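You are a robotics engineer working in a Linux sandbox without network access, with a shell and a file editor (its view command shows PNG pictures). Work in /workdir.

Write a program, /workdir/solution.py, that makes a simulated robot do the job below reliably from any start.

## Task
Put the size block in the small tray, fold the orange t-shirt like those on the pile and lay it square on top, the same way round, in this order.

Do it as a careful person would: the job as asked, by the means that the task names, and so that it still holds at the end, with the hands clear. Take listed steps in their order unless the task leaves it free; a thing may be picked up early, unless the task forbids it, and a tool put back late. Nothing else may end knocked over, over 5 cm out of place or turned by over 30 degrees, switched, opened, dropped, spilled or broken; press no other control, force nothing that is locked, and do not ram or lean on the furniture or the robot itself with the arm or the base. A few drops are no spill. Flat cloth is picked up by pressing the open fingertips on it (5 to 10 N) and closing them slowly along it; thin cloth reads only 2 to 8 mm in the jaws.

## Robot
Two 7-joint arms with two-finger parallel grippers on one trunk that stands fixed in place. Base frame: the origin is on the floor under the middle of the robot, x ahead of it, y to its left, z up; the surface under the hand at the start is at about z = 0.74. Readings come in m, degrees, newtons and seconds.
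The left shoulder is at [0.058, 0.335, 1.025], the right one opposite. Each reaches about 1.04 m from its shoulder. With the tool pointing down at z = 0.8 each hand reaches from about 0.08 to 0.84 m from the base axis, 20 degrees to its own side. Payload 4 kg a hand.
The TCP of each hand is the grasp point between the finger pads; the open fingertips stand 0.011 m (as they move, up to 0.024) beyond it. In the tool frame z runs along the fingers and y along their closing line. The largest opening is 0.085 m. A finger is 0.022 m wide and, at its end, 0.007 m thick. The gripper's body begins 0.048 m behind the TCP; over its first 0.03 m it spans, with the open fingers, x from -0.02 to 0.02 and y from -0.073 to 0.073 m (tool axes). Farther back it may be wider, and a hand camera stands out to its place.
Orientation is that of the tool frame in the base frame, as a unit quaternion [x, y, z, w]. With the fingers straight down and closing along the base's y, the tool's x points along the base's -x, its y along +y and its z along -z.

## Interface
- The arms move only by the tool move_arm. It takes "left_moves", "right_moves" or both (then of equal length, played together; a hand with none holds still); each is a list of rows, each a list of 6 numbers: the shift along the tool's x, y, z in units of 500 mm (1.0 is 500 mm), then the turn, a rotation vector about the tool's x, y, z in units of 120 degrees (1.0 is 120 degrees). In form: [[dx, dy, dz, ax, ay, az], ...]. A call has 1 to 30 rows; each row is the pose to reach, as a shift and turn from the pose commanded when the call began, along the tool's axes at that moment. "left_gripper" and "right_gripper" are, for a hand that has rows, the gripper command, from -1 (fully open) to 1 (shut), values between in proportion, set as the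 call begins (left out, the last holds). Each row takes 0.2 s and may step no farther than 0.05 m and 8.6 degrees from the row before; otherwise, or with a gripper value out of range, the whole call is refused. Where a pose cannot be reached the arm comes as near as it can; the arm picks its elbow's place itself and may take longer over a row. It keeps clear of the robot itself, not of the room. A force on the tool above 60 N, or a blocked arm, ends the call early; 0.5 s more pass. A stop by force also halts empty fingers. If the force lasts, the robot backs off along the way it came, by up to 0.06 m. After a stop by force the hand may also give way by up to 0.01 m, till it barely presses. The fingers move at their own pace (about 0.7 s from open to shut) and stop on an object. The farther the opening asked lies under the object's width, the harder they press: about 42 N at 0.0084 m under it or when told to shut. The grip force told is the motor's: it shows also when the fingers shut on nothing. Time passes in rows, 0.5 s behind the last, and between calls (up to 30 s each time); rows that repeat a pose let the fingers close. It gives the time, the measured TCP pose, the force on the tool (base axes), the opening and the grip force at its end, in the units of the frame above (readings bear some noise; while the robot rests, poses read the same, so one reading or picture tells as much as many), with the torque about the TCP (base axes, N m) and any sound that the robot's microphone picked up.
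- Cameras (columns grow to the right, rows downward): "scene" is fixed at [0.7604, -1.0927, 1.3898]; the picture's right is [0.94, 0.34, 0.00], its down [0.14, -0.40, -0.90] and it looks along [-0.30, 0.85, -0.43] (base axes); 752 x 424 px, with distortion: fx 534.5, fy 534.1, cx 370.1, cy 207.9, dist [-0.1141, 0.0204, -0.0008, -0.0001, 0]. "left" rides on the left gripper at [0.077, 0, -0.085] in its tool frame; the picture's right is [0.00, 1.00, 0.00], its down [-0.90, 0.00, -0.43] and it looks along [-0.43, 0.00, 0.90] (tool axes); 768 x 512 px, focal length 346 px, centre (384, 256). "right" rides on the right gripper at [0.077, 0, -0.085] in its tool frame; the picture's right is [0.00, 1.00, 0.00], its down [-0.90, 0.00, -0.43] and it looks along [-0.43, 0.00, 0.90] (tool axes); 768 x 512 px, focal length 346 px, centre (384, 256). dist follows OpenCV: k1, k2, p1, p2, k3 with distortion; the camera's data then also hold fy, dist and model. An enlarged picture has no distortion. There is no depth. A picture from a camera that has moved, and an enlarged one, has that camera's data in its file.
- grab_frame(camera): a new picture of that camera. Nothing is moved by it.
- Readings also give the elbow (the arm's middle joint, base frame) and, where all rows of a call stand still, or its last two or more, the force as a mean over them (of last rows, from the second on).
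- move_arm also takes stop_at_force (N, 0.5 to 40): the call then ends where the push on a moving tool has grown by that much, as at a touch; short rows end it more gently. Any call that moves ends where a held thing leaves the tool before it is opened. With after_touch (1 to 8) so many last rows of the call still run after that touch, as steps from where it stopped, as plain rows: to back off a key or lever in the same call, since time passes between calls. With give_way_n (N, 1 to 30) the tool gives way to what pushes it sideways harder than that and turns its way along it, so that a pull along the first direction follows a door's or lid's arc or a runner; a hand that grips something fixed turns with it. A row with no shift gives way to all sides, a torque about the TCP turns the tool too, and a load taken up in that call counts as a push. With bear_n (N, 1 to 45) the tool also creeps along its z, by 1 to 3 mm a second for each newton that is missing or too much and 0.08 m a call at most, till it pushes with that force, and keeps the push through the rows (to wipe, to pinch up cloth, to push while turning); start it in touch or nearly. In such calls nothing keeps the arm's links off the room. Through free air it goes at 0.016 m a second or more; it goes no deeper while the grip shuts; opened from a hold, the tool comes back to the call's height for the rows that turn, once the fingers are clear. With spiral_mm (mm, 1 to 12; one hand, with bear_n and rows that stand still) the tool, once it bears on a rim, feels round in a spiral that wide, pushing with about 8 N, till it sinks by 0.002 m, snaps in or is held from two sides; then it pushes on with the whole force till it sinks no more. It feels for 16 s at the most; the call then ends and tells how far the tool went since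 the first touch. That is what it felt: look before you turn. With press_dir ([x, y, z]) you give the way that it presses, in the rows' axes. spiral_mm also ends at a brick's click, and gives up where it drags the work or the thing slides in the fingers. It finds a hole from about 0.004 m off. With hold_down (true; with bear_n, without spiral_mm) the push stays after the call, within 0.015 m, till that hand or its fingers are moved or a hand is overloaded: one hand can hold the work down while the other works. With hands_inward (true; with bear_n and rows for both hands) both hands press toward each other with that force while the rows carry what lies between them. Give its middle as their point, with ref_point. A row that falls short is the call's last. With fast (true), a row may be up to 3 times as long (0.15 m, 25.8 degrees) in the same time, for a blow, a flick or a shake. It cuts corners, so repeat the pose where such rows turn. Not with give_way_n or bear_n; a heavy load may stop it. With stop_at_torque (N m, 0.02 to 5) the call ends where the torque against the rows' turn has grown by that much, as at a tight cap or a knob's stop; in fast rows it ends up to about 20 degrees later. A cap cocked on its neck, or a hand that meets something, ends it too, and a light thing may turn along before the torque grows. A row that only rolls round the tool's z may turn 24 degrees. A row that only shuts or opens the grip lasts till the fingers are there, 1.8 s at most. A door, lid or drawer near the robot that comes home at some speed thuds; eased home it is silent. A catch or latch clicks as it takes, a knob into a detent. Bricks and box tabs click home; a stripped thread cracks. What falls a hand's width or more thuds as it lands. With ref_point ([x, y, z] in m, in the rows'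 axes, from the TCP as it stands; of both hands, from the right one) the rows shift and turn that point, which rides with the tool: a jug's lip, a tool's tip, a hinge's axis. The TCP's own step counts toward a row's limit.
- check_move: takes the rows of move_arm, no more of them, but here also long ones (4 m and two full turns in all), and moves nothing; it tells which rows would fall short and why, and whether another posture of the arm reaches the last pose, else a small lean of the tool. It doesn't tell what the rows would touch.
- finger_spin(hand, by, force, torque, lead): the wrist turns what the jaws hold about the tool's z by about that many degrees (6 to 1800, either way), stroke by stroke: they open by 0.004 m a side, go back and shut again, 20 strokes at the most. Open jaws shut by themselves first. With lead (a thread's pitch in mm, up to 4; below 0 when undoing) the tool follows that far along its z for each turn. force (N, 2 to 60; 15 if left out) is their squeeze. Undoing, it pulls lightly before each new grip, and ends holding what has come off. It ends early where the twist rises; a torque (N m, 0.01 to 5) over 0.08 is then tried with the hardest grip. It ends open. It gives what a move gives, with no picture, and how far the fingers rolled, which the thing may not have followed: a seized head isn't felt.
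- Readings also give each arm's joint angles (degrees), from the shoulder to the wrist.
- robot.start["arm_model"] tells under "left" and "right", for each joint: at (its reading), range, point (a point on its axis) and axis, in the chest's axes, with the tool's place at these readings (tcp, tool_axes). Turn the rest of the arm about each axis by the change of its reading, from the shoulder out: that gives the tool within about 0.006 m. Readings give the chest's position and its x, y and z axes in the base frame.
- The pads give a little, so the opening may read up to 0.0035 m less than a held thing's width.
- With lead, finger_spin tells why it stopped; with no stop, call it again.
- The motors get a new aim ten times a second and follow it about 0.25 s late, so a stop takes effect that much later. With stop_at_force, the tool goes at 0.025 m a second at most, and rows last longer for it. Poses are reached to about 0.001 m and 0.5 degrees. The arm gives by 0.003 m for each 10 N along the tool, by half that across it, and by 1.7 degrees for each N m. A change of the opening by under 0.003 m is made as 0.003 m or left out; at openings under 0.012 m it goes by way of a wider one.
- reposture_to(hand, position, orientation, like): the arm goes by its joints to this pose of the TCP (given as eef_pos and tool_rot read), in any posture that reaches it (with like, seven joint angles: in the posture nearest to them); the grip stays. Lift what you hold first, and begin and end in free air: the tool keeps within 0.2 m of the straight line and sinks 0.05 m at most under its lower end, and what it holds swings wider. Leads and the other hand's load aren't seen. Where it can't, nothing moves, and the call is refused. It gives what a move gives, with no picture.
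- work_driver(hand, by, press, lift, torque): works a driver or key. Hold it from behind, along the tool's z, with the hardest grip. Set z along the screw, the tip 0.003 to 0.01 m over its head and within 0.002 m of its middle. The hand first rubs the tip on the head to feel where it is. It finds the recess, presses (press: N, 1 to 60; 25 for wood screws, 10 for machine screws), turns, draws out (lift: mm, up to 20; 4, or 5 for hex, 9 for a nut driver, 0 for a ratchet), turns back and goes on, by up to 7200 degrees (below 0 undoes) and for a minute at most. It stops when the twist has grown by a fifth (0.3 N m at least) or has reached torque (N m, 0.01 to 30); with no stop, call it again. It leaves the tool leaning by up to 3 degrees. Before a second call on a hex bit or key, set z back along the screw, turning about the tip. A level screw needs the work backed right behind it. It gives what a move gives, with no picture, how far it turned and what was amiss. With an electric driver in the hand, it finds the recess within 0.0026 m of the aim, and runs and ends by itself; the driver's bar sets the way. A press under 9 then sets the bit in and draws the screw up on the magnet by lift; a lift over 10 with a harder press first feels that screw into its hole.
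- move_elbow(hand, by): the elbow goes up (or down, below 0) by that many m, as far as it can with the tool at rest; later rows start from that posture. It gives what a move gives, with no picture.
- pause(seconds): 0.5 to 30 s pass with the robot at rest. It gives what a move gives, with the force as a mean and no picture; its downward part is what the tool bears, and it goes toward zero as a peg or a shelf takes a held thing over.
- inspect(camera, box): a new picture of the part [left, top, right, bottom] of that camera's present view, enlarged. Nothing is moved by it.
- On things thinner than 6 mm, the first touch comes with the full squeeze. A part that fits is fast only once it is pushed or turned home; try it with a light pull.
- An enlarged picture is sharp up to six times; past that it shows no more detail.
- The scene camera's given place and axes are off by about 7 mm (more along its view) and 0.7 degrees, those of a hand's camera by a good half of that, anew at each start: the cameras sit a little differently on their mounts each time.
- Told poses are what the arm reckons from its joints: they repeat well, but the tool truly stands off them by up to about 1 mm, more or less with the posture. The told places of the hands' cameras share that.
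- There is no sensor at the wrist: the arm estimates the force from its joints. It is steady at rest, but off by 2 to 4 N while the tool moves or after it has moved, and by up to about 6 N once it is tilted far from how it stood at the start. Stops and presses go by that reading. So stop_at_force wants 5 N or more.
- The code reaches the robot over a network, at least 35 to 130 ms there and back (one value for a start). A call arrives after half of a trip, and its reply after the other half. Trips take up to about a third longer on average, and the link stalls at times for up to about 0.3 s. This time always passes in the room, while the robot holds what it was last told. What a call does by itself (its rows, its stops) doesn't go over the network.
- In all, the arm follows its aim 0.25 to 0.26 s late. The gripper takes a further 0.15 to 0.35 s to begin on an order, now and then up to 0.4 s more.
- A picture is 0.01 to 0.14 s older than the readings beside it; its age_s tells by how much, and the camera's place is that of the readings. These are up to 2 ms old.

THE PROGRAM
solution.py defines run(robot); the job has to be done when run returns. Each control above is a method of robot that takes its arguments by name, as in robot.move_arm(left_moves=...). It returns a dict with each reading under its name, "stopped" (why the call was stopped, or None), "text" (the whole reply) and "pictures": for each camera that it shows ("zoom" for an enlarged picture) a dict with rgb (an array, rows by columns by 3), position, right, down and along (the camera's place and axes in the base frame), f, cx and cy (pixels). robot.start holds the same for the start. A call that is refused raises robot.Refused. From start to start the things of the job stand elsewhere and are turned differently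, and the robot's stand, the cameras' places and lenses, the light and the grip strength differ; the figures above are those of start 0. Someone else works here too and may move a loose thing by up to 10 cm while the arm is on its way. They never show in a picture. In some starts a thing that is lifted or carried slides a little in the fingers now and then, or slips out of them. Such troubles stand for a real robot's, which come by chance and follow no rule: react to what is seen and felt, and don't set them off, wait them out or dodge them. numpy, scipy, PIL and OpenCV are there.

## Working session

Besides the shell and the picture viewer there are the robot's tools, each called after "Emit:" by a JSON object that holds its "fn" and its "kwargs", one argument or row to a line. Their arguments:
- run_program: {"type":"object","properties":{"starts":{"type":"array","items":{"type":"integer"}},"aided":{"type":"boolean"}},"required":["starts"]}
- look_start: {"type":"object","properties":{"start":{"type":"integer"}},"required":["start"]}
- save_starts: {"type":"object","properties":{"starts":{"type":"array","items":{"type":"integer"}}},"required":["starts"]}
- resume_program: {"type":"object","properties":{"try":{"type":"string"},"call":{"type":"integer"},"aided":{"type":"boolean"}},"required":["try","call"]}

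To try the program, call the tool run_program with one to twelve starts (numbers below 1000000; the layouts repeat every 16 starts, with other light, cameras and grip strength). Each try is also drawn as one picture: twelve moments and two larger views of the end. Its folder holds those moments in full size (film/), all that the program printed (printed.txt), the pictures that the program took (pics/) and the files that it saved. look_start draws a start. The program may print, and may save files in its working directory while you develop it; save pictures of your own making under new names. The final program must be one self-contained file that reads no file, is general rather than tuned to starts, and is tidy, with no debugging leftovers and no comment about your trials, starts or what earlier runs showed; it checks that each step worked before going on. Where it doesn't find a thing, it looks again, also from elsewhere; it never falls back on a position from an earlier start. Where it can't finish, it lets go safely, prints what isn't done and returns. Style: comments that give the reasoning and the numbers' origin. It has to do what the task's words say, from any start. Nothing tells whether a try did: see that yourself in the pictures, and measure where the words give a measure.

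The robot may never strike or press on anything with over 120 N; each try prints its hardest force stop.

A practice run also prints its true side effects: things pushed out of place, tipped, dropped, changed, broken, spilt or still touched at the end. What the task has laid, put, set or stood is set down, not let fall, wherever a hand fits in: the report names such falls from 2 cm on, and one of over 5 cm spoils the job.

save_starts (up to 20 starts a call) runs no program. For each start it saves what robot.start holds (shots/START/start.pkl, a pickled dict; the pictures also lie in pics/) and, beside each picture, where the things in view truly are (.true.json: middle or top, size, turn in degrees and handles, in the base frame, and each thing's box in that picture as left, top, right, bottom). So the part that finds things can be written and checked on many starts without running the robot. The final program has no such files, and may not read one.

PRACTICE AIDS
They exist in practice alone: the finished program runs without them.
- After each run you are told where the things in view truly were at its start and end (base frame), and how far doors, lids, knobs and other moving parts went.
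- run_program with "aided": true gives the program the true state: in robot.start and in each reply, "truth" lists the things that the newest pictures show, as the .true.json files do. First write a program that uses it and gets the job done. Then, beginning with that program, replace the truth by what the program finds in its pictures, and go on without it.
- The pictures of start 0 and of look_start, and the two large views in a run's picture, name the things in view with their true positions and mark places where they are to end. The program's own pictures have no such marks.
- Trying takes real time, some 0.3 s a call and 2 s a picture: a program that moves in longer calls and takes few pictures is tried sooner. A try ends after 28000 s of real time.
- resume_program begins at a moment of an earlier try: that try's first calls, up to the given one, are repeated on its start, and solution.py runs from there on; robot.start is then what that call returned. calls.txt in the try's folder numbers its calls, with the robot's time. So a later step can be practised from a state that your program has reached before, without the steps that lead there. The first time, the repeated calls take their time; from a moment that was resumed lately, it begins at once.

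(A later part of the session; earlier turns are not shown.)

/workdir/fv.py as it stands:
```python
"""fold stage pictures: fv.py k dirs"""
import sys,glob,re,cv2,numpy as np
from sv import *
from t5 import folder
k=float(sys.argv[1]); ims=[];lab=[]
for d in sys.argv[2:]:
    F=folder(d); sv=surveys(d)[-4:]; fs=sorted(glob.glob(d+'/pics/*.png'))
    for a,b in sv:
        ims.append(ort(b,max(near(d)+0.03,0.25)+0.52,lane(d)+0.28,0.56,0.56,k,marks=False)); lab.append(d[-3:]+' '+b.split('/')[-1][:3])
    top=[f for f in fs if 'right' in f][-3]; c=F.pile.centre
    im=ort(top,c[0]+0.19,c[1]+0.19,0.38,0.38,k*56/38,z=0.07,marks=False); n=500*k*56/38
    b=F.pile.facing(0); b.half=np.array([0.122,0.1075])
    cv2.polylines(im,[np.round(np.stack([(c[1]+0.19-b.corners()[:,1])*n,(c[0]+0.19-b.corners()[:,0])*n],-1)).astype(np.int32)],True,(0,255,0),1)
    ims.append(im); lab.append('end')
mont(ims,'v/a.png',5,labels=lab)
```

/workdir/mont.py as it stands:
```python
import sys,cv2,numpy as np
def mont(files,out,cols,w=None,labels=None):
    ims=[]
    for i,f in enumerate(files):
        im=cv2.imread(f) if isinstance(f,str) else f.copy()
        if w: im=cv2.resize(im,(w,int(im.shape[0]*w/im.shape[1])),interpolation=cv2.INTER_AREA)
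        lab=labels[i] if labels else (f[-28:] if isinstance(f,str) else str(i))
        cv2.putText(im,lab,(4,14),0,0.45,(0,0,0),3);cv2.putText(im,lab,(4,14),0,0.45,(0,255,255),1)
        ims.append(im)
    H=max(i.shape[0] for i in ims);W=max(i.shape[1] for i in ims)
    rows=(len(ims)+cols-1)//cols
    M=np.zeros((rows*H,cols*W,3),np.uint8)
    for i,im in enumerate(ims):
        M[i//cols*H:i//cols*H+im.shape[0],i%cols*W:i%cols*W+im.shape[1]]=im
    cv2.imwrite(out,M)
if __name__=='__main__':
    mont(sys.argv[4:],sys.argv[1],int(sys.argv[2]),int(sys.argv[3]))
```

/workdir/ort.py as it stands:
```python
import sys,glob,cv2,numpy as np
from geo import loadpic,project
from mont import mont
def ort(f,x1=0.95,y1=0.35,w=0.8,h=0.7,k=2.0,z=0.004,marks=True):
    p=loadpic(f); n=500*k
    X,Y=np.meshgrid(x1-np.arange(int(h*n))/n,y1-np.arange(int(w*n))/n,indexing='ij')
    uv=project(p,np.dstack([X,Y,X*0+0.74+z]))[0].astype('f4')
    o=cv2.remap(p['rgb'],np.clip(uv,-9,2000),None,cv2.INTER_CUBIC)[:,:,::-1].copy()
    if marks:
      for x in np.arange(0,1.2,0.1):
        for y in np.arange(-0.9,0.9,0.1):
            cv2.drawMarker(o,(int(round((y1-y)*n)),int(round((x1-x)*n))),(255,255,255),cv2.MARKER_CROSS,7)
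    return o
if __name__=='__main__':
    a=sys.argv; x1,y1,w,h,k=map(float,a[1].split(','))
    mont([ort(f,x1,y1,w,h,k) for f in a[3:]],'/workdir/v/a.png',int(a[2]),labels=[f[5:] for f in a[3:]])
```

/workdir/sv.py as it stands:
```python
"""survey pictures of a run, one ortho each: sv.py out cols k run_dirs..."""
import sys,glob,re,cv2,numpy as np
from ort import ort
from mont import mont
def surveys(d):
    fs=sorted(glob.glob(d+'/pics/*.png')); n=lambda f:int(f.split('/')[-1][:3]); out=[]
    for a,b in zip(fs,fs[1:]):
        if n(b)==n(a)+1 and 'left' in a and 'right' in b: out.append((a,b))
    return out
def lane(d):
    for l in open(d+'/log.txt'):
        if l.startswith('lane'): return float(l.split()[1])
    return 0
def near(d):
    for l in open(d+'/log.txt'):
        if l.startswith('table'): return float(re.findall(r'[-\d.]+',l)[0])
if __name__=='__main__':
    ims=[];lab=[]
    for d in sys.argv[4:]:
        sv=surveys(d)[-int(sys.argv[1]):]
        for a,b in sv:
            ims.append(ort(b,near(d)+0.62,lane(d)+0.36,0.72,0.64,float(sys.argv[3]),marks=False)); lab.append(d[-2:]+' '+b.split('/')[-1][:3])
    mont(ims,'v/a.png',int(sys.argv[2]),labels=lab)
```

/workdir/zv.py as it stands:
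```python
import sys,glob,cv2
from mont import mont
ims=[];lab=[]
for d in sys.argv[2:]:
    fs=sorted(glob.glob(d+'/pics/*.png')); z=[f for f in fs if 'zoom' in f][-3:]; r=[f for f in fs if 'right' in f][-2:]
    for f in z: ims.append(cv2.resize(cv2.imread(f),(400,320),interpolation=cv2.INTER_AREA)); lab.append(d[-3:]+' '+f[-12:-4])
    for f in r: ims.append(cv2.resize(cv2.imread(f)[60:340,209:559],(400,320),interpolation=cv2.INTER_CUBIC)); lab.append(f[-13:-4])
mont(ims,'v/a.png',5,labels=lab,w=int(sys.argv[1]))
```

Emit:
{"fn": "run_program", "kwargs": {
  "starts": [96,97,98,99,100,101,102,103,104,105,106,107],
  "aided": true
}}

```text
start 96: the program ran to its end; ended at 506 s after 282 calls; force stops 0; side effects: none; picture: runs/025_start96/film.png
truly, at the start (base frame, m): size block middle [0.549, -0.363, 0.811], turned -60.0 degrees; tee dish top [0.448, 0.259, 0.744], turned -38.0 degrees; orange t-shirt middle [0.632, -0.028, 0.773], its own corners (two of the hem, then the upper outer ends) [[0.619, -0.078, 0.775], [0.604, -0.059, 0.741], [0.629, 0.012, 0.741], [0.687, -0.135, 0.751]], the middle of its top edge [0.695, -0.018, 0.742], 17% lying open; folded orange t-shirt middle [0.571, -0.35, 0.792], turned -68.0 degrees; folded orange t-shirt middle [0.578, -0.356, 0.771], turned -67.0 degrees; folded orange t-shirt middle [0.581, -0.347, 0.75], turned -70.0 degrees; small tray middle [0.448, 0.259, 0.748], turned -38.0 degrees
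truly, at the end (base frame, m): size block middle [0.772, 0.367, 0.753], turned 1.0 degrees; tee dish top [0.769, 0.369, 0.744], turned 0.0 degrees; orange t-shirt middle [0.564, -0.359, 0.814], its own corners (two of the hem, then the upper outer ends) [[0.58, -0.271, 0.809], [0.657, -0.438, 0.786], [0.626, -0.349, 0.806], [0.603, -0.324, 0.806]], the middle of its top edge [0.69, -0.298, 0.795], 32% lying open; folded orange t-shirt middle [0.572, -0.351, 0.792], turned -68.0 degrees; folded orange t-shirt middle [0.578, -0.356, 0.771], turned -67.0 degrees; folded orange t-shirt middle [0.581, -0.347, 0.75], turned -70.0 degrees

start 97: the program ran to its end; ended at 492 s after 269 calls; force stops 0; side effects: none; picture: runs/025_start97/film.png
truly, at the start (base frame, m): size block middle [0.522, -0.317, 0.811], turned -107.0 degrees; tee dish top [0.512, 0.411, 0.744], turned 18.0 degrees; orange t-shirt middle [0.617, 0.048, 0.773], its own corners (two of the hem, then the upper outer ends) [[0.606, -0.002, 0.775], [0.59, 0.017, 0.741], [0.611, 0.088, 0.741], [0.677, -0.056, 0.751]], the middle of its top edge [0.679, 0.062, 0.742], 17% lying open; small tray middle [0.512, 0.411, 0.748], turned 18.0 degrees; folded orange t-shirt middle [0.547, -0.325, 0.792], turned -115.0 degrees; folded orange t-shirt middle [0.546, -0.331, 0.771], turned -114.0 degrees; folded orange t-shirt middle [0.554, -0.325, 0.75], turned -117.0 degrees
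truly, at the end (base frame, m): size block middle [0.508, 0.492, 0.753], turned -80.0 degrees; tee dish top [0.51, 0.49, 0.744], turned 0.0 degrees; orange t-shirt middle [0.537, -0.321, 0.814], its own corners (two of the hem, then the upper outer ends) [[0.647, -0.319, 0.812], [0.584, -0.413, 0.82], [0.547, -0.388, 0.813], [0.558, -0.254, 0.811]], the middle of its top edge [0.65, -0.366, 0.804], 31% lying open; folded orange t-shirt middle [0.547, -0.325, 0.792], turned -115.0 degrees; folded orange t-shirt middle [0.546, -0.331, 0.771], turned -114.0 degrees; folded orange t-shirt middle [0.554, -0.325, 0.75], turned -117.0 degrees

start 98: the program ran to its end; ended at 473 s after 221 calls; force stops 0; side effects: none; picture: runs/025_start98/film.png
truly, at the start (base frame, m): size block middle [0.434, -0.326, 0.811], turned -96.0 degrees; tee dish top [0.333, 0.297, 0.744], turned 6.0 degrees; orange t-shirt middle [0.477, 0.123, 0.773], its own corners (two of the hem, then the upper outer ends) [[0.442, 0.085, 0.775], [0.438, 0.109, 0.741], [0.493, 0.16, 0.741], [0.476, 0.003, 0.751]], the middle of its top edge [0.537, 0.103, 0.742], 18% lying open; folded orange t-shirt middle [0.46, -0.329, 0.792], turned -104.0 degrees; folded orange t-shirt middle [0.46, -0.344, 0.771], turned -103.0 degrees; folded orange t-shirt middle [0.467, -0.337, 0.75], turned -105.0 degrees; small tray middle [0.333, 0.297, 0.748], turned 6.0 degrees
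truly, at the end (base frame, m): size block middle [0.33, 0.466, 0.753], turned -91.0 degrees; tee dish top [0.329, 0.467, 0.744], turned 0.0 degrees; orange t-shirt middle [0.516, 0.141, 0.745], its own corners (two of the hem, then the upper outer ends) [[0.395, -0.113, 0.75], [0.719, -0.093, 0.745], [0.662, 0.267, 0.741], [0.332, 0.224, 0.742]], the middle of its top edge [0.489, 0.31, 0.742], 83% lying open
Not done: the shirt could not be spread out

start 99: the program ran to its end; ended at 375 s after 205 calls; force stops 0; side effects: none; picture: runs/025_start99/film.png
truly, at the start (base frame, m): size block middle [0.498, -0.567, 0.811], turned -58.0 degrees; tee dish top [0.442, 0.114, 0.744], turned -14.0 degrees; orange t-shirt middle [0.489, -0.071, 0.773], its own corners (two of the hem, then the upper outer ends) [[0.465, -0.117, 0.775], [0.454, -0.095, 0.741], [0.494, -0.031, 0.741], [0.52, -0.187, 0.751]], the middle of its top edge [0.552, -0.074, 0.742], 17% lying open; folded orange t-shirt middle [0.52, -0.554, 0.792], turned -66.0 degrees; folded orange t-shirt middle [0.526, -0.559, 0.771], turned -65.0 degrees; folded orange t-shirt middle [0.529, -0.552, 0.75], turned -67.0 degrees; small tray middle [0.442, 0.114, 0.748], turned -14.0 degrees
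truly, at the end (base frame, m): size block middle [0.44, 0.25, 0.753], turned 90.0 degrees; tee dish top [0.438, 0.25, 0.744], turned 0.0 degrees; orange t-shirt middle [0.438, -0.249, 0.747], its own corners (two of the hem, then the upper outer ends) [[0.61, -0.121, 0.765], [0.697, -0.346, 0.744], [0.398, -0.387, 0.754], [0.367, -0.238, 0.76]], the middle of its top edge [0.237, -0.264, 0.742], 69% lying open
Not done: the sleeve is out of reach

start 100: the program ran to its end; ended at 570 s after 310 calls; force stops 0; side effects: none; picture: runs/025_start100/film.png
truly, at the start (base frame, m): size block middle [0.534, -0.341, 0.811], turned -69.0 degrees; tee dish top [0.57, 0.349, 0.744], turned 17.0 degrees; orange t-shirt middle [0.488, 0.038, 0.773], its own corners (two of the hem, then the upper outer ends) [[0.464, -0.008, 0.775], [0.453, 0.015, 0.741], [0.493, 0.078, 0.741], [0.518, -0.079, 0.751]], the middle of its top edge [0.551, 0.034, 0.742], 17% lying open; folded orange t-shirt middle [0.558, -0.332, 0.792], turned -77.0 degrees; small tray middle [0.57, 0.349, 0.748], turned 17.0 degrees; folded orange t-shirt middle [0.564, -0.332, 0.771], turned -76.0 degrees; folded orange t-shirt middle [0.569, -0.325, 0.75], turned -79.0 degrees
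truly, at the end (base frame, m): size block middle [0.722, 0.384, 0.753], turned -86.0 degrees; tee dish top [0.72, 0.384, 0.744], turned 0.0 degrees; orange t-shirt middle [0.546, -0.328, 0.815], its own corners (two of the hem, then the upper outer ends) [[0.605, -0.299, 0.813], [0.614, -0.371, 0.812], [0.598, -0.32, 0.808], [0.606, -0.274, 0.809]], the middle of its top edge [0.633, -0.299, 0.804], 29% lying open; folded orange t-shirt middle [0.558, -0.332, 0.792], turned -77.0 degrees; folded orange t-shirt middle [0.564, -0.332, 0.771], turned -76.0 degrees; folded orange t-shirt middle [0.569, -0.325, 0.75], turned -79.0 degrees

start 101: the program ran to its end; ended at 415 s after 217 calls; force stops 0; side effects: none; picture: runs/025_start101/film.png
truly, at the start (base frame, m): size block middle [0.57, -0.514, 0.811], turned -88.0 degrees; tee dish top [0.678, 0.17, 0.744], turned -1.0 degrees; orange t-shirt middle [0.669, -0.149, 0.773], its own corners (two of the hem, then the upper outer ends) [[0.631, -0.183, 0.775], [0.629, -0.158, 0.741], [0.689, -0.113, 0.741], [0.656, -0.268, 0.751]], the middle of its top edge [0.727, -0.174, 0.742], 17% lying open; folded orange t-shirt middle [0.596, -0.514, 0.792], turned -96.0 degrees; folded orange t-shirt middle [0.598, -0.525, 0.771], turned -95.0 degrees; folded orange t-shirt middle [0.604, -0.521, 0.75], turned -98.0 degrees; small tray middle [0.678, 0.17, 0.748], turned -1.0 degrees
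truly, at the end (base frame, m): size block middle [0.772, 0.188, 0.753], turned -7.0 degrees; tee dish top [0.771, 0.189, 0.744], turned 0.0 degrees; orange t-shirt middle [0.558, -0.276, 0.749], its own corners (two of the hem, then the upper outer ends) [[0.741, -0.066, 0.745], [0.804, -0.397, 0.744], [0.517, -0.402, 0.741], [0.437, -0.109, 0.75]], the middle of its top edge [0.434, -0.34, 0.755], 66% lying open
Not done: the sleeve is out of reach

start 102: the program ran to its end; ended at 460 s after 258 calls; force stops 0; side effects: none; picture: runs/025_start102/film.png
truly, at the start (base frame, m): size block middle [0.57, -0.316, 0.811], turned -66.0 degrees; tee dish top [0.505, 0.349, 0.744], turned 20.0 degrees; orange t-shirt middle [0.481, -0.01, 0.773], its own corners (two of the hem, then the upper outer ends) [[0.447, -0.049, 0.775], [0.442, -0.025, 0.741], [0.495, 0.028, 0.741], [0.483, -0.13, 0.751]], the middle of its top edge [0.541, -0.028, 0.742], 18% lying open; folded orange t-shirt middle [0.594, -0.306, 0.792], turned -74.0 degrees; folded orange t-shirt middle [0.6, -0.307, 0.771], turned -73.0 degrees; folded orange t-shirt middle [0.604, -0.299, 0.75], turned -76.0 degrees; small tray middle [0.505, 0.349, 0.748], turned 20.0 degrees
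truly, at the end (base frame, m): size block middle [0.719, 0.42, 0.753], turned -90.0 degrees; tee dish top [0.719, 0.419, 0.744], turned 0.0 degrees; orange t-shirt middle [0.602, -0.307, 0.811], its own corners (two of the hem, then the upper outer ends) [[0.612, -0.209, 0.804], [0.647, -0.406, 0.789], [0.661, -0.297, 0.807], [0.687, -0.256, 0.803]], the middle of its top edge [0.717, -0.277, 0.777], 34% lying open; folded orange t-shirt middle [0.591, -0.306, 0.792], turned -75.0 degrees; folded orange t-shirt middle [0.597, -0.307, 0.771], turned -74.0 degrees; folded orange t-shirt middle [0.602, -0.299, 0.75], turned -76.0 degrees

start 103: the program ran to its end; ended at 432 s after 218 calls; force stops 0; side effects: none; picture: runs/025_start103/film.png
truly, at the start (base frame, m): size block middle [0.661, -0.444, 0.811], turned -85.0 degrees; tee dish top [0.5, 0.166, 0.744], turned 16.0 degrees; orange t-shirt middle [0.592, -0.001, 0.773], its own corners (two of the hem, then the upper outer ends) [[0.567, -0.046, 0.775], [0.557, -0.023, 0.741], [0.598, 0.039, 0.741], [0.62, -0.118, 0.751]], the middle of its top edge [0.655, -0.005, 0.742], 18% lying open; small tray middle [0.5, 0.166, 0.748], turned 16.0 degrees
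truly, at the end (base frame, m): size block middle [0.5, 0.336, 0.753], turned -89.0 degrees; tee dish top [0.501, 0.34, 0.744], turned 0.0 degrees; orange t-shirt middle [0.579, -0.047, 0.745], its own corners (two of the hem, then the upper outer ends) [[0.67, -0.074, 0.746], [0.509, -0.321, 0.748], [0.759, -0.182, 0.741], [0.486, 0.233, 0.75]], the middle of its top edge [0.702, 0.09, 0.744], 63% lying open
Not done: the shirt could not be spread out

start 104: the program ran to its end; ended at 516 s after 280 calls; force stops 0; side effects: none; picture: runs/025_start104/film.png
truly, at the start (base frame, m): size block middle [0.461, -0.421, 0.811], turned -98.0 degrees; tee dish top [0.396, 0.263, 0.744], turned 2.0 degrees; orange t-shirt middle [0.496, -0.068, 0.773], its own corners (two of the hem, then the upper outer ends) [[0.457, -0.102, 0.775], [0.455, -0.077, 0.741], [0.515, -0.032, 0.741], [0.481, -0.187, 0.751]], the middle of its top edge [0.553, -0.094, 0.742], 17% lying open; small tray middle [0.396, 0.263, 0.748], turned 2.0 degrees; folded orange t-shirt middle [0.486, -0.425, 0.792], turned -105.0 degrees; folded orange t-shirt middle [0.487, -0.438, 0.771], turned -104.0 degrees; folded orange t-shirt middle [0.494, -0.432, 0.75], turned -107.0 degrees
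truly, at the end (base frame, m): size block middle [0.4, 0.378, 0.753], turned 2.0 degrees; tee dish top [0.399, 0.379, 0.744], turned 0.0 degrees; orange t-shirt middle [0.477, -0.427, 0.812], its own corners (two of the hem, then the upper outer ends) [[0.581, -0.443, 0.823], [0.557, -0.538, 0.819], [0.517, -0.45, 0.807], [0.486, -0.372, 0.825]], the middle of its top edge [0.586, -0.446, 0.827], 30% lying open; folded orange t-shirt middle [0.486, -0.425, 0.792], turned -105.0 degrees; folded orange t-shirt middle [0.487, -0.438, 0.771], turned -104.0 degrees; folded orange t-shirt middle [0.494, -0.432, 0.75], turned -107.0 degrees

start 105: the program ran to its end; ended at 485 s after 273 calls; force stops 0; side effects: none; picture: runs/025_start105/film.png
truly, at the start (base frame, m): size block middle [0.515, -0.54, 0.811], turned -72.0 degrees; tee dish top [0.365, 0.067, 0.744], turned 23.0 degrees; orange t-shirt middle [0.426, -0.18, 0.773], its own corners (two of the hem, then the upper outer ends) [[0.41, -0.229, 0.775], [0.396, -0.208, 0.741], [0.425, -0.14, 0.741], [0.474, -0.29, 0.751]], the middle of its top edge [0.489, -0.173, 0.742], 17% lying open; folded orange t-shirt middle [0.54, -0.532, 0.792], turned -80.0 degrees; folded orange t-shirt middle [0.546, -0.533, 0.771], turned -79.0 degrees; folded orange t-shirt middle [0.551, -0.526, 0.75], turned -81.0 degrees; small tray middle [0.365, 0.067, 0.748], turned 23.0 degrees
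truly, at the end (base frame, m): size block middle [0.36, 0.263, 0.753], turned -90.0 degrees; tee dish top [0.36, 0.26, 0.744], turned 0.0 degrees; orange t-shirt middle [0.53, -0.537, 0.814], its own corners (two of the hem, then the upper outer ends) [[0.596, -0.45, 0.808], [0.616, -0.579, 0.806], [0.559, -0.561, 0.809], [0.606, -0.545, 0.806]], the middle of its top edge [0.66, -0.523, 0.804], 31% lying open; folded orange t-shirt middle [0.54, -0.533, 0.792], turned -80.0 degrees; folded orange t-shirt middle [0.546, -0.533, 0.771], turned -79.0 degrees; folded orange t-shirt middle [0.551, -0.526, 0.75], turned -81.0 degrees

start 106: the program ran to its end; ended at 452 s after 260 calls; force stops 0; side effects: none; picture: runs/025_start106/film.png
truly, at the start (base frame, m): size block middle [0.568, -0.421, 0.811], turned -97.0 degrees; tee dish top [0.475, 0.22, 0.744], turned 27.0 degrees; orange t-shirt middle [0.501, -0.061, 0.773], its own corners (two of the hem, then the upper outer ends) [[0.473, -0.104, 0.775], [0.464, -0.081, 0.741], [0.509, -0.021, 0.741], [0.521, -0.179, 0.751]], the middle of its top edge [0.564, -0.069, 0.742], 18% lying open; folded orange t-shirt middle [0.593, -0.424, 0.792], turned -105.0 degrees; folded orange t-shirt middle [0.594, -0.438, 0.771], turned -103.0 degrees; folded orange t-shirt middle [0.601, -0.432, 0.75], turned -106.0 degrees; small tray middle [0.475, 0.22, 0.748], turned 27.0 degrees
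truly, at the end (base frame, m): size block middle [0.47, 0.379, 0.753], turned -89.0 degrees; tee dish top [0.471, 0.379, 0.744], turned 0.0 degrees; orange t-shirt middle [0.585, -0.424, 0.814], its own corners (two of the hem, then the upper outer ends) [[0.66, -0.425, 0.813], [0.672, -0.478, 0.814], [0.596, -0.484, 0.816], [0.642, -0.417, 0.81]], the middle of its top edge [0.686, -0.466, 0.804], 27% lying open; folded orange t-shirt middle [0.593, -0.424, 0.792], turned -105.0 degrees; folded orange t-shirt middle [0.594, -0.438, 0.771], turned -103.0 degrees; folded orange t-shirt middle [0.601, -0.432, 0.75], turned -106.0 degrees

start 107: the program ran to its end; ended at 540 s after 290 calls; force stops 0; side effects: none; picture: runs/025_start107/film.png
truly, at the start (base frame, m): size block middle [0.563, -0.338, 0.811], turned -88.0 degrees; tee dish top [0.601, 0.315, 0.744], turned 30.0 degrees; orange t-shirt middle [0.538, -0.094, 0.773], its own corners (two of the hem, then the upper outer ends) [[0.515, -0.14, 0.775], [0.503, -0.118, 0.741], [0.542, -0.054, 0.741], [0.57, -0.21, 0.751]], the middle of its top edge [0.601, -0.096, 0.742], 18% lying open; small tray middle [0.601, 0.315, 0.748], turned 30.0 degrees; folded orange t-shirt middle [0.589, -0.338, 0.792], turned -96.0 degrees; folded orange t-shirt middle [0.591, -0.348, 0.771], turned -95.0 degrees; folded orange t-shirt middle [0.597, -0.345, 0.75], turned -97.0 degrees
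truly, at the end (base frame, m): size block middle [0.769, 0.373, 0.753], turned -89.0 degrees; tee dish top [0.768, 0.372, 0.744], turned 0.0 degrees; orange t-shirt middle [0.571, -0.337, 0.813], its own corners (two of the hem, then the upper outer ends) [[0.683, -0.323, 0.81], [0.683, -0.416, 0.814], [0.545, -0.368, 0.812], [0.616, -0.268, 0.817]], the middle of its top edge [0.684, -0.358, 0.81], 28% lying open; folded orange t-shirt middle [0.589, -0.323, 0.792], turned -94.0 degrees; folded orange t-shirt middle [0.587, -0.33, 0.771], turned -93.0 degrees; folded orange t-shirt middle [0.592, -0.326, 0.75], turned -95.0 degrees
```

```bash
cd /workdir && for s in $(seq 96 107); do echo == $s; grep -E '^(SHIRT|trouble|STRIP|BUNDLE|TOP|END|variant)' runs/025_start$s/log.txt | sed -E "s/'name.*'top_z'/top/; s/, 'own_corners.*'lies_open'/ open/; s/truth \[\[[^]]*\], \[[^]]*\], /tips /" | cut -c1-190; done
```

```text
== 96
variant 0 [(0, 0), (45, 0), (33, 0), (-5, 0)] False 0.42 False
SHIRT area 0.031 front False wing 0.0100 amiss 0.1030 sleeves 0.000 0.000 pose [ 0.332 -0.152] 6.0 tips [0.629, 0.012, 0.741], [0.687, -0.135, 0.751]]
SHIRT area 0.099 front False wing 0.0021 amiss 0.0580 sleeves 0.266 0.234 pose [0.646 0.236] -137.9 tips [0.724, -0.044, 0.742], [0.437, 0.354, 0.768]]
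SHIRT area 0.165 front True wing 0.0038 amiss 0.0002 sleeves 0.225 0.247 pose [0.639 0.346] -87.1 tips [0.841, 0.199, 0.741], [0.404, 0.232, 0.743]]
trouble a place on the table is out of reach
SHIRT area 0.165 front True wing 0.0038 amiss 0.0002 sleeves 0.224 0.248 pose [0.64  0.347] -87.2 tips [0.841, 0.199, 0.741], [0.404, 0.232, 0.743]]
SHIRT area 0.156 front False wing 0.0049 amiss 0.0056 sleeves 0.254 0.227 pose [0.348 0.106] -9.3 tips [0.489, -0.111, 0.767], [0.499, 0.333, 0.754]]
SHIRT area 0.167 front False wing 0.0055 amiss 0.0009 sleeves 0.223 0.237 pose [0.37  0.084] 0.7 tips [0.517, -0.147, 0.741], [0.463, 0.282, 0.741]]
TOP strip 0.774
STRIP [ 0.256 -0.004] -2.710061444324964 [0.462 0.207] out 0.009693439396491574
TOP bundle 0.79
BUNDLE [ 0.153 -0.004] -1.630568741516953 [0.236 0.213] out 0.008292304482479099
END 1096 [ 0.055 -0.005] [-0.017 -0.02 ] [0.023 0.005] {top: 0.844 open: 0.31, 'neck': [0.69, -0.299, 0.795]}
END 1028 [ 0.052 -0.004] [-0.021 -0.02 ] [0.022 0.006] {top: 0.841 open: 0.32, 'neck': [0.69, -0.298, 0.795]}
== 97
variant 1 [(0, 25), (45, 0), (33, 0), (33, 0)] True 0.75 True
SHIRT area 0.030 front False wing 0.0101 amiss 0.1047 sleeves 0.000 0.000 pose [ 0.219 -0.036] 0.1 tips [0.611, 0.088, 0.741], [0.677, -0.056, 0.751]]
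SHIRT area 0.103 front True wing 0.0024 amiss 0.0510 sleeves 0.268 0.234 pose [0.656 0.302] -134.1 tips [0.756, 0.027, 0.742], [0.428, 0.396, 0.762]]
SHIRT area 0.148 front False wing 0.0049 amiss 0.0042 sleeves 0.186 0.231 pose [0.376 0.123] 2.2 tips [0.528, -0.096, 0.754], [0.555, 0.239, 0.762]]
SHIRT area 0.160 front False wing 0.0051 amiss 0.0002 sleeves 0.185 0.251 pose [0.368 0.154] -4.2 tips [0.511, -0.095, 0.752], [0.537, 0.24, 0.763]]
SHIRT brushed amiss 0.0024 sleeves 0.265 0.219 pose [0.335 0.011] 1.9 tips [0.482, -0.202, 0.758], [0.47, 0.274, 0.748]]
TOP strip 0.777
STRIP [0.248 0.002] 0.9623021092907038 [0.45  0.216] out 0.014222040893891813
TOP bundle 0.777
BUNDLE [0.369 0.005] -0.6473055892532216 [0.224 0.218] out 0.005551672926009554
END 1008 [0.017 0.003] [-0.01 -0.02] [0.009 0.025] {top: 0.839 open: 0.31, 'neck': [0.649, -0.365, 0.804]}
END 1001 [0.016 0.002] [-0.011 -0.019] [0.01  0.025] {top: 0.835 open: 0.31, 'neck': [0.65, -0.366, 0.804]}
== 98
variant 2 [(15, 15), (20, 5), (30, 0), (30, 0)] False 0.45 True
SHIRT area 0.030 front False wing 0.0106 amiss 0.1027 sleeves 0.000 0.000 pose [0.184 0.073] -5.4 tips [0.493, 0.16, 0.741], [0.476, 0.003, 0.751]]
SHIRT area 0.101 front True wing 0.0024 amiss 0.0549 sleeves 0.264 0.224 pose [0.535 0.278] -133.8 tips [0.634, 0.0, 0.742], [0.327, 0.382, 0.752]]
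SHIRT area 0.141 front False wing 0.0057 amiss 0.0080 sleeves 0.211 0.205 pose [0.284 0.096] 1.2 tips [0.447, -0.04, 0.761], [0.437, 0.229, 0.762]]
SHIRT area 0.146 front False wing 0.0059 amiss 0.0052 sleeves 0.217 0.193 pose [0.27 0.08] 3.0 tips [0.417, -0.031, 0.756], [0.424, 0.23, 0.763]]
SHIRT area 0.148 front True wing 0.0053 amiss 0.0036 sleeves 0.214 0.188 pose [0.26  0.097] -0.1 tips [0.391, -0.017, 0.755], [0.422, 0.235, 0.762]]
SHIRT area 0.148 front True wing 0.0061 amiss 0.0051 sleeves 0.202 0.209 pose [0.474 0.362] -80.0 tips [0.662, 0.267, 0.741], [0.332, 0.224, 0.742]]
== 99
variant 3 [(0, 0), (58, 0), (50, 0), (50, 0)] True 0.42 False
SHIRT area 0.031 front False wing 0.0101 amiss 0.1083 sleeves 0.218 0.000 pose [ 0.339 -0.264] 22.6 tips [0.494, -0.031, 0.741], [0.52, -0.187, 0.751]]
SHIRT area 0.104 front True wing 0.0017 amiss 0.0446 sleeves 0.208 0.283 pose [0.583 0.043] -140.7 tips [0.578, -0.232, 0.741], [0.312, 0.177, 0.755]]
SHIRT area 0.150 front False wing 0.0042 amiss 0.0020 sleeves 0.178 0.206 pose [ 0.26  -0.079] -6.3 tips [0.42, -0.252, 0.755], [0.425, -0.011, 0.748]]
SHIRT area 0.154 front False wing 0.0062 amiss 0.0003 sleeves 0.179 0.198 pose [ 0.238 -0.114] 2.4 tips [0.418, -0.242, 0.754], [0.373, -0.022, 0.752]]
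SHIRT brushed amiss 0.0022 sleeves 0.222 0.219 pose [ 0.199 -0.27 ] 10.0 tips [0.396, -0.391, 0.755], [0.34, -0.042, 0.764]]
== 100
variant 4 [(0, 0), (45, 0), (33, 0), (-5, 0)] False 0.75 True
trouble a move was cut short (stopped in row 2 (right hand): the held thing left the tool; the commanded pose is now the measured one)
SHIRT area 0.030 front False wing 0.0100 amiss 0.1022 sleeves 0.000 0.000 pose [0.48  0.328] -71.3 tips [0.493, 0.078, 0.741], [0.518, -0.079, 0.751]]
SHIRT area 0.063 front False wing 0.0079 amiss 0.0909 sleeves 0.049 0.259 pose [ 0.425 -0.138] 113.2 tips [0.388, -0.148, 0.767], [0.395, 0.334, 0.77]]
SHIRT area 0.104 front True wing 0.0036 amiss 0.0532 sleeves 0.275 0.223 pose [ 0.648 -0.038] 152.0 tips [0.415, -0.217, 0.768], [0.68, 0.188, 0.751]]
SHIRT area 0.156 front False wing 0.0048 amiss 0.0024 sleeves 0.213 0.269 pose [0.329 0.105] 2.9 tips [0.484, -0.151, 0.752], [0.492, 0.267, 0.763]]
SHIRT area 0.158 front False wing 0.0046 amiss 0.0019 sleeves 0.209 0.261 pose [0.316 0.097] 1.6 tips [0.47, -0.159, 0.752], [0.47, 0.247, 0.763]]
TOP strip 0.779
STRIP [ 0.263 -0.008] -2.2193265822673425 [0.442 0.215] out 0.014442808842159038
TOP bundle 0.778
BUNDLE [0.369 0.   ] -0.03467936763084367 [0.181 0.219] out 0.004468602285986792
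END 1061 [ 0.041 -0.007] [-0.008 -0.019] [-0.001  0.029] {top: 0.851 open: 0.28, 'neck': [0.632, -0.3, 0.804]}
END 971 [ 0.035 -0.005] [-0.008 -0.015] [0.005 0.027] {top: 0.841 open: 0.29, 'neck': [0.633, -0.299, 0.804]}
== 101
variant 5 [(0, 25), (45, 0), (33, 0), (33, 0)] True 0.45 True
SHIRT area 0.030 front False wing 0.0103 amiss 0.1032 sleeves 0.000 0.000 pose [ 0.359 -0.089] -26.5 tips [0.689, -0.113, 0.741], [0.656, -0.268, 0.751]]
SHIRT area 0.096 front True wing 0.0021 amiss 0.0499 sleeves 0.200 0.255 pose [0.733 0.076] -144.2 tips [0.707, -0.202, 0.741], [0.482, 0.2, 0.767]]
SHIRT area 0.142 front False wing 0.0051 amiss 0.0105 sleeves 0.265 0.204 pose [ 0.39  -0.159] 15.4 tips [0.525, -0.33, 0.752], [0.444, 0.133, 0.75]]
SHIRT area 0.104 front False wing 0.0030 amiss 0.0418 sleeves 0.168 0.283 pose [0.73 0.05] -143.5 tips [0.712, 0.034, 0.741], [0.431, -0.346, 0.752]]
SHIRT area 0.158 front False wing 0.0054 amiss 0.0013 sleeves 0.236 0.249 pose [ 0.599 -0.34 ] 81.5 tips [0.867, -0.214, 0.746], [0.393, -0.182, 0.75]]
SHIRT area 0.160 front False wing 0.0038 amiss 0.0003 sleeves 0.248 0.226 pose [ 0.373 -0.107] 0.3 tips [0.519, -0.321, 0.741], [0.496, 0.136, 0.75]]
SHIRT brushed amiss 0.0332 sleeves 0.103 0.251 pose [ 0.809 -0.319] 172.1 tips [0.517, -0.402, 0.741], [0.437, -0.109, 0.75]]
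== 102
variant 6 [(15, 15), (20, 5), (30, 0), (30, 0)] False 0.42 False
SHIRT area 0.032 front False wing 0.0094 amiss 0.1024 sleeves 0.000 0.000 pose [ 0.227 -0.22 ] 55.6 tips [0.495, 0.028, 0.741], [0.483, -0.13, 0.751]]
SHIRT area 0.103 front True wing 0.0023 amiss 0.0534 sleeves 0.265 0.224 pose [0.604 0.322] -137.4 tips [0.68, 0.038, 0.741], [0.384, 0.427, 0.753]]
SHIRT area 0.152 front False wing 0.0055 amiss 0.0043 sleeves 0.233 0.235 pose [0.343 0.117] 1.6 tips [0.472, -0.109, 0.752], [0.506, 0.327, 0.741]]
SHIRT area 0.164 front False wing 0.0044 amiss 0.0009 sleeves 0.238 0.245 pose [0.324 0.138] -1.3 tips [0.436, -0.105, 0.751], [0.484, 0.335, 0.741]]
TOP strip 0.78
STRIP [0.263 0.004] 1.0458103639836906 [0.456 0.225] out 0.024920506149766597
TOP bundle 0.792
BUNDLE [0.155 0.003] 1.4974222113487201 [0.232 0.228] out 0.011660002070131806
END 1098 [ 0.059 -0.001] [-0.006 -0.028] [0.023 0.03 ] {top: 0.839 open: 0.34, 'neck': [0.717, -0.278, 0.779]}
END 1029 [ 0.058 -0.   ] [-0.005 -0.026] [0.024 0.03 ] {top: 0.839 open: 0.34, 'neck': [0.717, -0.277, 0.777]}
== 103
variant 7 [(0, 0), (58, 0), (50, 0), (50, 0)] True 0.75 True
SHIRT area 0.030 front False wing 0.0103 amiss 0.1039 sleeves 0.000 0.000 pose [ 0.391 -0.262] 68.8 tips [0.598, 0.039, 0.741], [0.62, -0.118, 0.751]]
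SHIRT area 0.099 front True wing 0.0025 amiss 0.0572 sleeves 0.259 0.225 pose [0.691 0.128] -136.6 tips [0.755, -0.156, 0.741], [0.469, 0.227, 0.745]]
SHIRT area 0.150 front False wing 0.0064 amiss 0.0008 sleeves 0.183 0.194 pose [ 0.423 -0.009] -3.9 tips [0.574, -0.187, 0.741], [0.606, 0.073, 0.762]]
SHIRT brushed amiss 0.0029 sleeves 0.258 0.205 pose [ 0.39  -0.135] 1.9 tips [0.538, -0.297, 0.741], [0.538, 0.122, 0.762]]
SHIRT area 0.152 front True wing 0.0065 amiss 0.0041 sleeves 0.231 0.203 pose [ 0.711 -0.294] 90.2 tips [0.525, -0.138, 0.764], [0.841, -0.113, 0.766]]
SHIRT area 0.150 front False wing 0.0049 amiss 0.0102 sleeves 0.253 0.215 pose [ 0.388 -0.045] 4.7 tips [0.562, -0.238, 0.741], [0.49, 0.211, 0.741]]
SHIRT area 0.111 front True wing 0.0037 amiss 0.0361 sleeves 0.292 0.164 pose [ 0.771 -0.18 ] 141.1 tips [0.759, -0.182, 0.741], [0.486, 0.233, 0.75]]
== 104
variant 8 [(0, 0), (45, 0), (33, 0), (-5, 0)] False 0.45 True
SHIRT area 0.031 front False wing 0.0101 amiss 0.1014 sleeves 0.148 0.000 pose [0.252 0.028] -38.8 tips [0.515, -0.032, 0.741], [0.481, -0.187, 0.751]]
SHIRT area 0.100 front True wing 0.0028 amiss 0.0493 sleeves 0.223 0.269 pose [0.602 0.163] -144.6 tips [0.618, -0.091, 0.743], [0.34, 0.302, 0.767]]
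SHIRT area 0.145 front False wing 0.0047 amiss 0.0049 sleeves 0.194 0.194 pose [0.281 0.009] -1.2 tips [0.438, -0.156, 0.769], [0.437, 0.132, 0.774]]
SHIRT area 0.153 front False wing 0.0050 amiss 0.0011 sleeves 0.184 0.207 pose [0.261 0.016] -2.6 tips [0.409, -0.141, 0.76], [0.416, 0.123, 0.77]]
TOP strip 0.782
STRIP [ 0.246 -0.003] 4.124709874427765 [0.454 0.22 ] out 0.017791218943566
TOP bundle 0.782
BUNDLE [0.36  0.004] 2.5110526388384926 [0.199 0.238] out 0.004300521881219779
END 988 [0.009 0.002] [-0.003 -0.023] [0.003 0.017] {top: 0.836 open: 0.3, 'neck': [0.587, -0.446, 0.825]}
END 986 [0.008 0.002] [-0.004 -0.024] [0.003 0.015] {top: 0.835 open: 0.3, 'neck': [0.586, -0.446, 0.827]}
== 105
variant 9 [(0, 25), (45, 0), (33, 0), (33, 0)] True 0.42 False
SHIRT area 0.031 front False wing 0.0097 amiss 0.1022 sleeves 0.000 0.000 pose [ 0.221 -0.42 ] 65.7 tips [0.425, -0.14, 0.741], [0.474, -0.29, 0.751]]
SHIRT area 0.111 front True wing 0.0031 amiss 0.0355 sleeves 0.292 0.162 pose [ 0.597 -0.244] 133.5 tips [0.619, -0.212, 0.746], [0.337, 0.181, 0.776]]
SHIRT area 0.149 front False wing 0.0056 amiss 0.0028 sleeves 0.210 0.222 pose [ 0.28  -0.105] 0.3 tips [0.435, -0.319, 0.743], [0.453, 0.036, 0.764]]
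SHIRT area 0.157 front False wing 0.0045 amiss 0.0002 sleeves 0.187 0.218 pose [ 0.26  -0.094] -3.7 tips [0.407, -0.308, 0.741], [0.423, 0.003, 0.763]]
SHIRT brushed amiss 0.0009 sleeves 0.270 0.225 pose [ 0.213 -0.217] 1.4 tips [0.372, -0.422, 0.741], [0.318, 0.05, 0.748]]
TOP strip 0.777
STRIP [ 0.26  -0.003] 0.5784853987417193 [0.455 0.212] out 0.01284416607946387
TOP bundle 0.782
BUNDLE [ 0.145 -0.001] -5.206042687368154 [0.224 0.219] out 0.01163683017349379
END 1035 [ 0.035 -0.01 ] [-0.009 -0.019] [0.017 0.01 ] {top: 0.838 open: 0.31, 'neck': [0.66, -0.522, 0.803]}
END 1050 [ 0.036 -0.01 ] [-0.01  -0.018] [0.016 0.01 ] {top: 0.838 open: 0.31, 'neck': [0.66, -0.523, 0.804]}
== 106
variant 10 [(15, 15), (20, 5), (30, 0), (30, 0)] False 0.75 True
SHIRT area 0.030 front False wing 0.0101 amiss 0.1044 sleeves 0.000 0.000 pose [ 0.281 -0.394] 69.6 tips [0.509, -0.021, 0.741], [0.521, -0.179, 0.751]]
SHIRT area 0.103 front True wing 0.0036 amiss 0.0539 sleeves 0.265 0.224 pose [0.532 0.193] -134.2 tips [0.618, -0.091, 0.741], [0.323, 0.296, 0.75]]
SHIRT area 0.152 front False wing 0.0054 amiss 0.0049 sleeves 0.260 0.205 pose [ 0.272 -0.007] 1.2 tips [0.413, -0.188, 0.741], [0.414, 0.25, 0.75]]
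SHIRT area 0.162 front False wing 0.0060 amiss 0.0013 sleeves 0.223 0.223 pose [0.267 0.021] -3.8 tips [0.392, -0.188, 0.741], [0.427, 0.211, 0.741]]
TOP strip 0.781
STRIP [ 0.256 -0.005] -0.5907376137112124 [0.448 0.19 ] out 0.01421240778566324
TOP bundle 0.791
BUNDLE [ 0.354 -0.004] 1.5842756363139188 [0.183 0.19 ] out 0.00450448551613522
END 1044 [ 0.021 -0.006] [-0.008 -0.014] [0.003 0.01 ] {top: 0.841 open: 0.27, 'neck': [0.682, -0.462, 0.807]}
END 1020 [ 0.02  -0.006] [-0.009 -0.016] [0.004 0.011] {top: 0.838 open: 0.27, 'neck': [0.686, -0.466, 0.804]}
== 107
variant 11 [(0, 0), (58, 0), (50, 0), (50, 0)] True 0.45 True
SHIRT area 0.031 front False wing 0.0097 amiss 0.1006 sleeves 0.000 0.127 pose [0.53 0.19] -72.1 tips [0.542, -0.054, 0.741], [0.57, -0.21, 0.751]]
SHIRT area 0.141 front False wing 0.0052 amiss 0.0225 sleeves 0.283 0.259 pose [0.305 0.066] -2.1 tips [0.437, -0.188, 0.743], [0.439, 0.334, 0.741]]
SHIRT area 0.123 front False wing 0.0014 amiss 0.0305 sleeves 0.158 0.307 pose [0.726 0.234] -135.0 tips [0.757, 0.202, 0.744], [0.436, -0.197, 0.741]]
SHIRT area 0.162 front False wing 0.0031 amiss 0.0004 sleeves 0.269 0.197 pose [ 0.625 -0.178] 83.0 tips [0.782, -0.013, 0.759], [0.377, -0.031, 0.741]]
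SHIRT area 0.165 front False wing 0.0052 amiss 0.0000 sleeves 0.225 0.225 pose [0.371 0.085] -2.6 tips [0.534, -0.087, 0.761], [0.499, 0.26, 0.741]]
SHIRT brushed amiss 0.0000 sleeves 0.235 0.273 pose [0.348 0.148] -3.4 tips [0.462, -0.121, 0.754], [0.481, 0.33, 0.741]]
TOP strip 0.782
STRIP [ 0.248 -0.012] -3.9849032446046238 [0.465 0.204] out 0.015725942143603372
TOP bundle 0.788
BUNDLE [ 0.378 -0.018] -4.1206787390563875 [0.206 0.216] out 0.00892574742364853
END 1050 [-0.009  0.006] [-0.013 -0.015] [0.002 0.013] {top: 0.838 open: 0.28, 'neck': [0.687, -0.355, 0.815]}
END 1027 [-0.007  0.004] [-0.015 -0.014] [-0.003  0.013] {top: 0.835 open: 0.28, 'neck': [0.684, -0.358, 0.81]}
```

```bash
cd /workdir && sed -i "s/top=\[f for f in fs if 'right' in f\]\[-3\]/top=[f for f in fs if 'right' in f][-int(__import__('os').environ.get('E',1))]/" fv.py && E=6 python fv.py 1 runs/025_start{96,102,105,97} && cp v/a.png v/b.png && E=6 python fv.py 1 runs/025_start{100,106,104,107}
```

```text
(no output)
```

View /workdir/v/b.png

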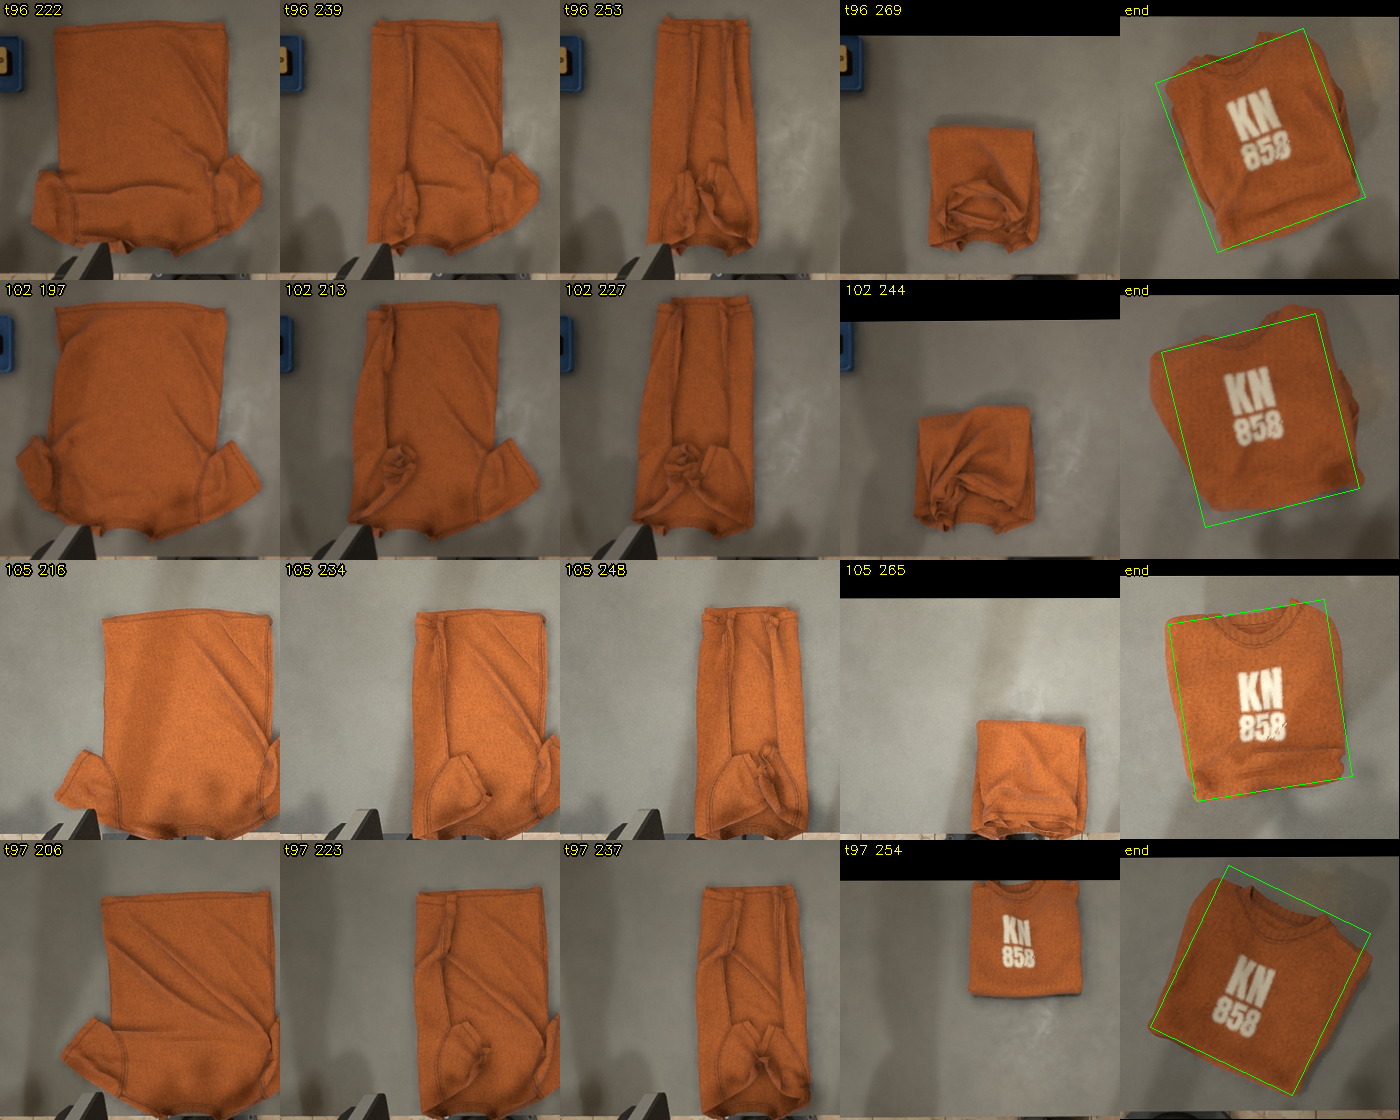

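View /workdir/v/a.png

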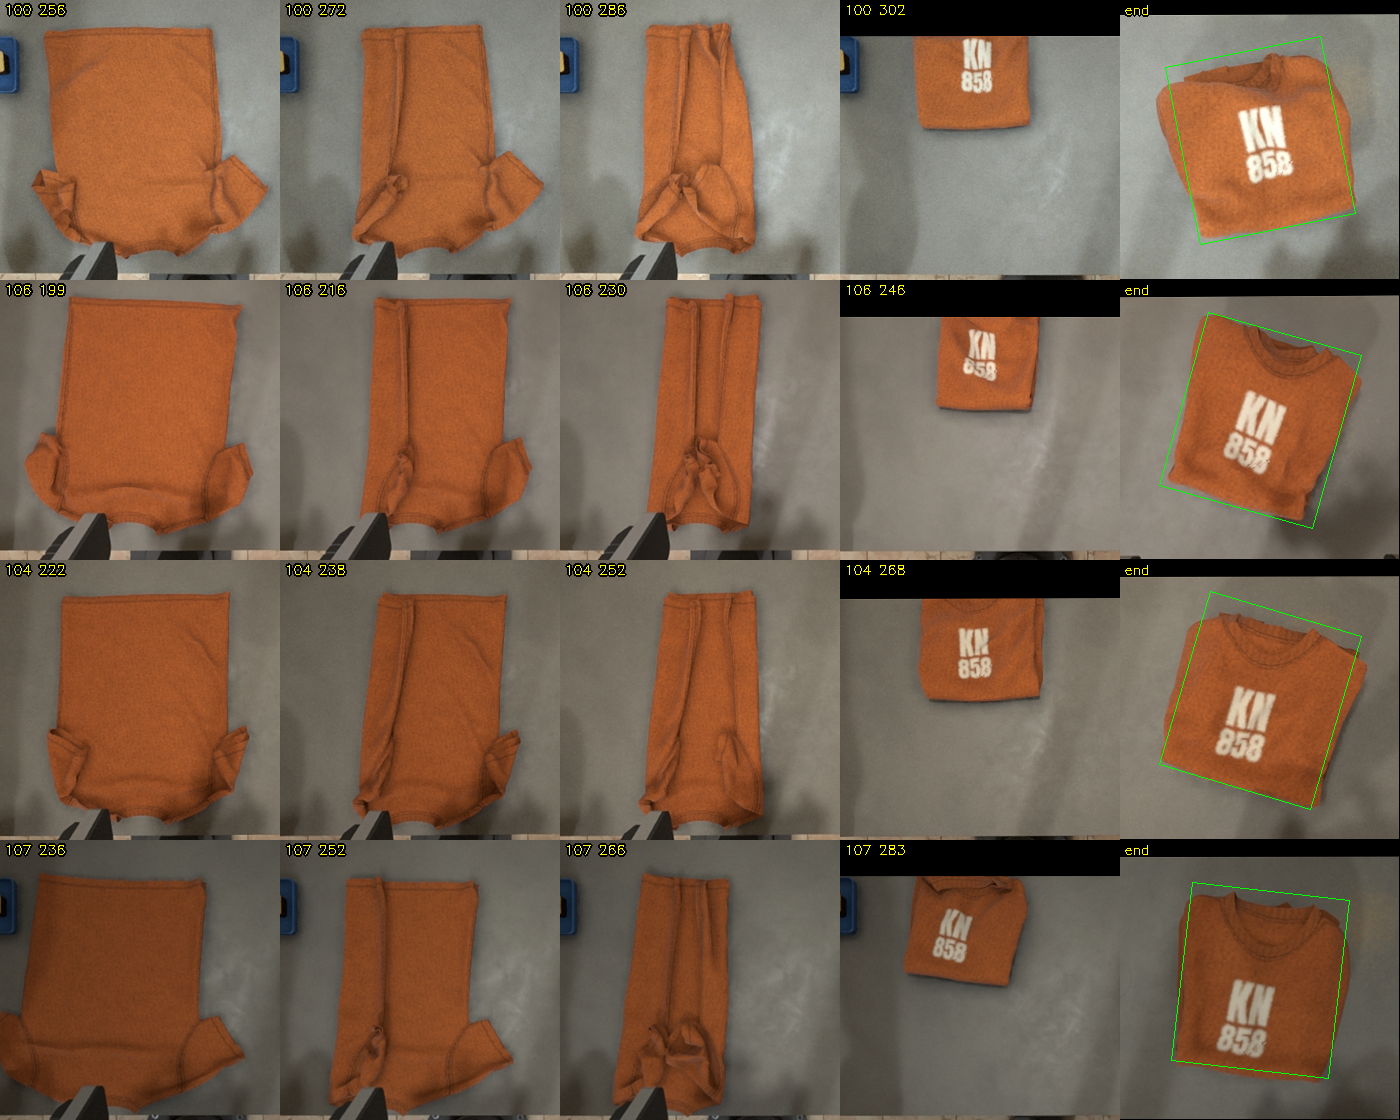

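```bash
cd /workdir && python sv.py 5 5 0.85 runs/025_start{98,103} && cp v/a.png v/b.png && python zv.py 400 runs/025_start{97,104,106,107,100}
```

```text
(no output)
```

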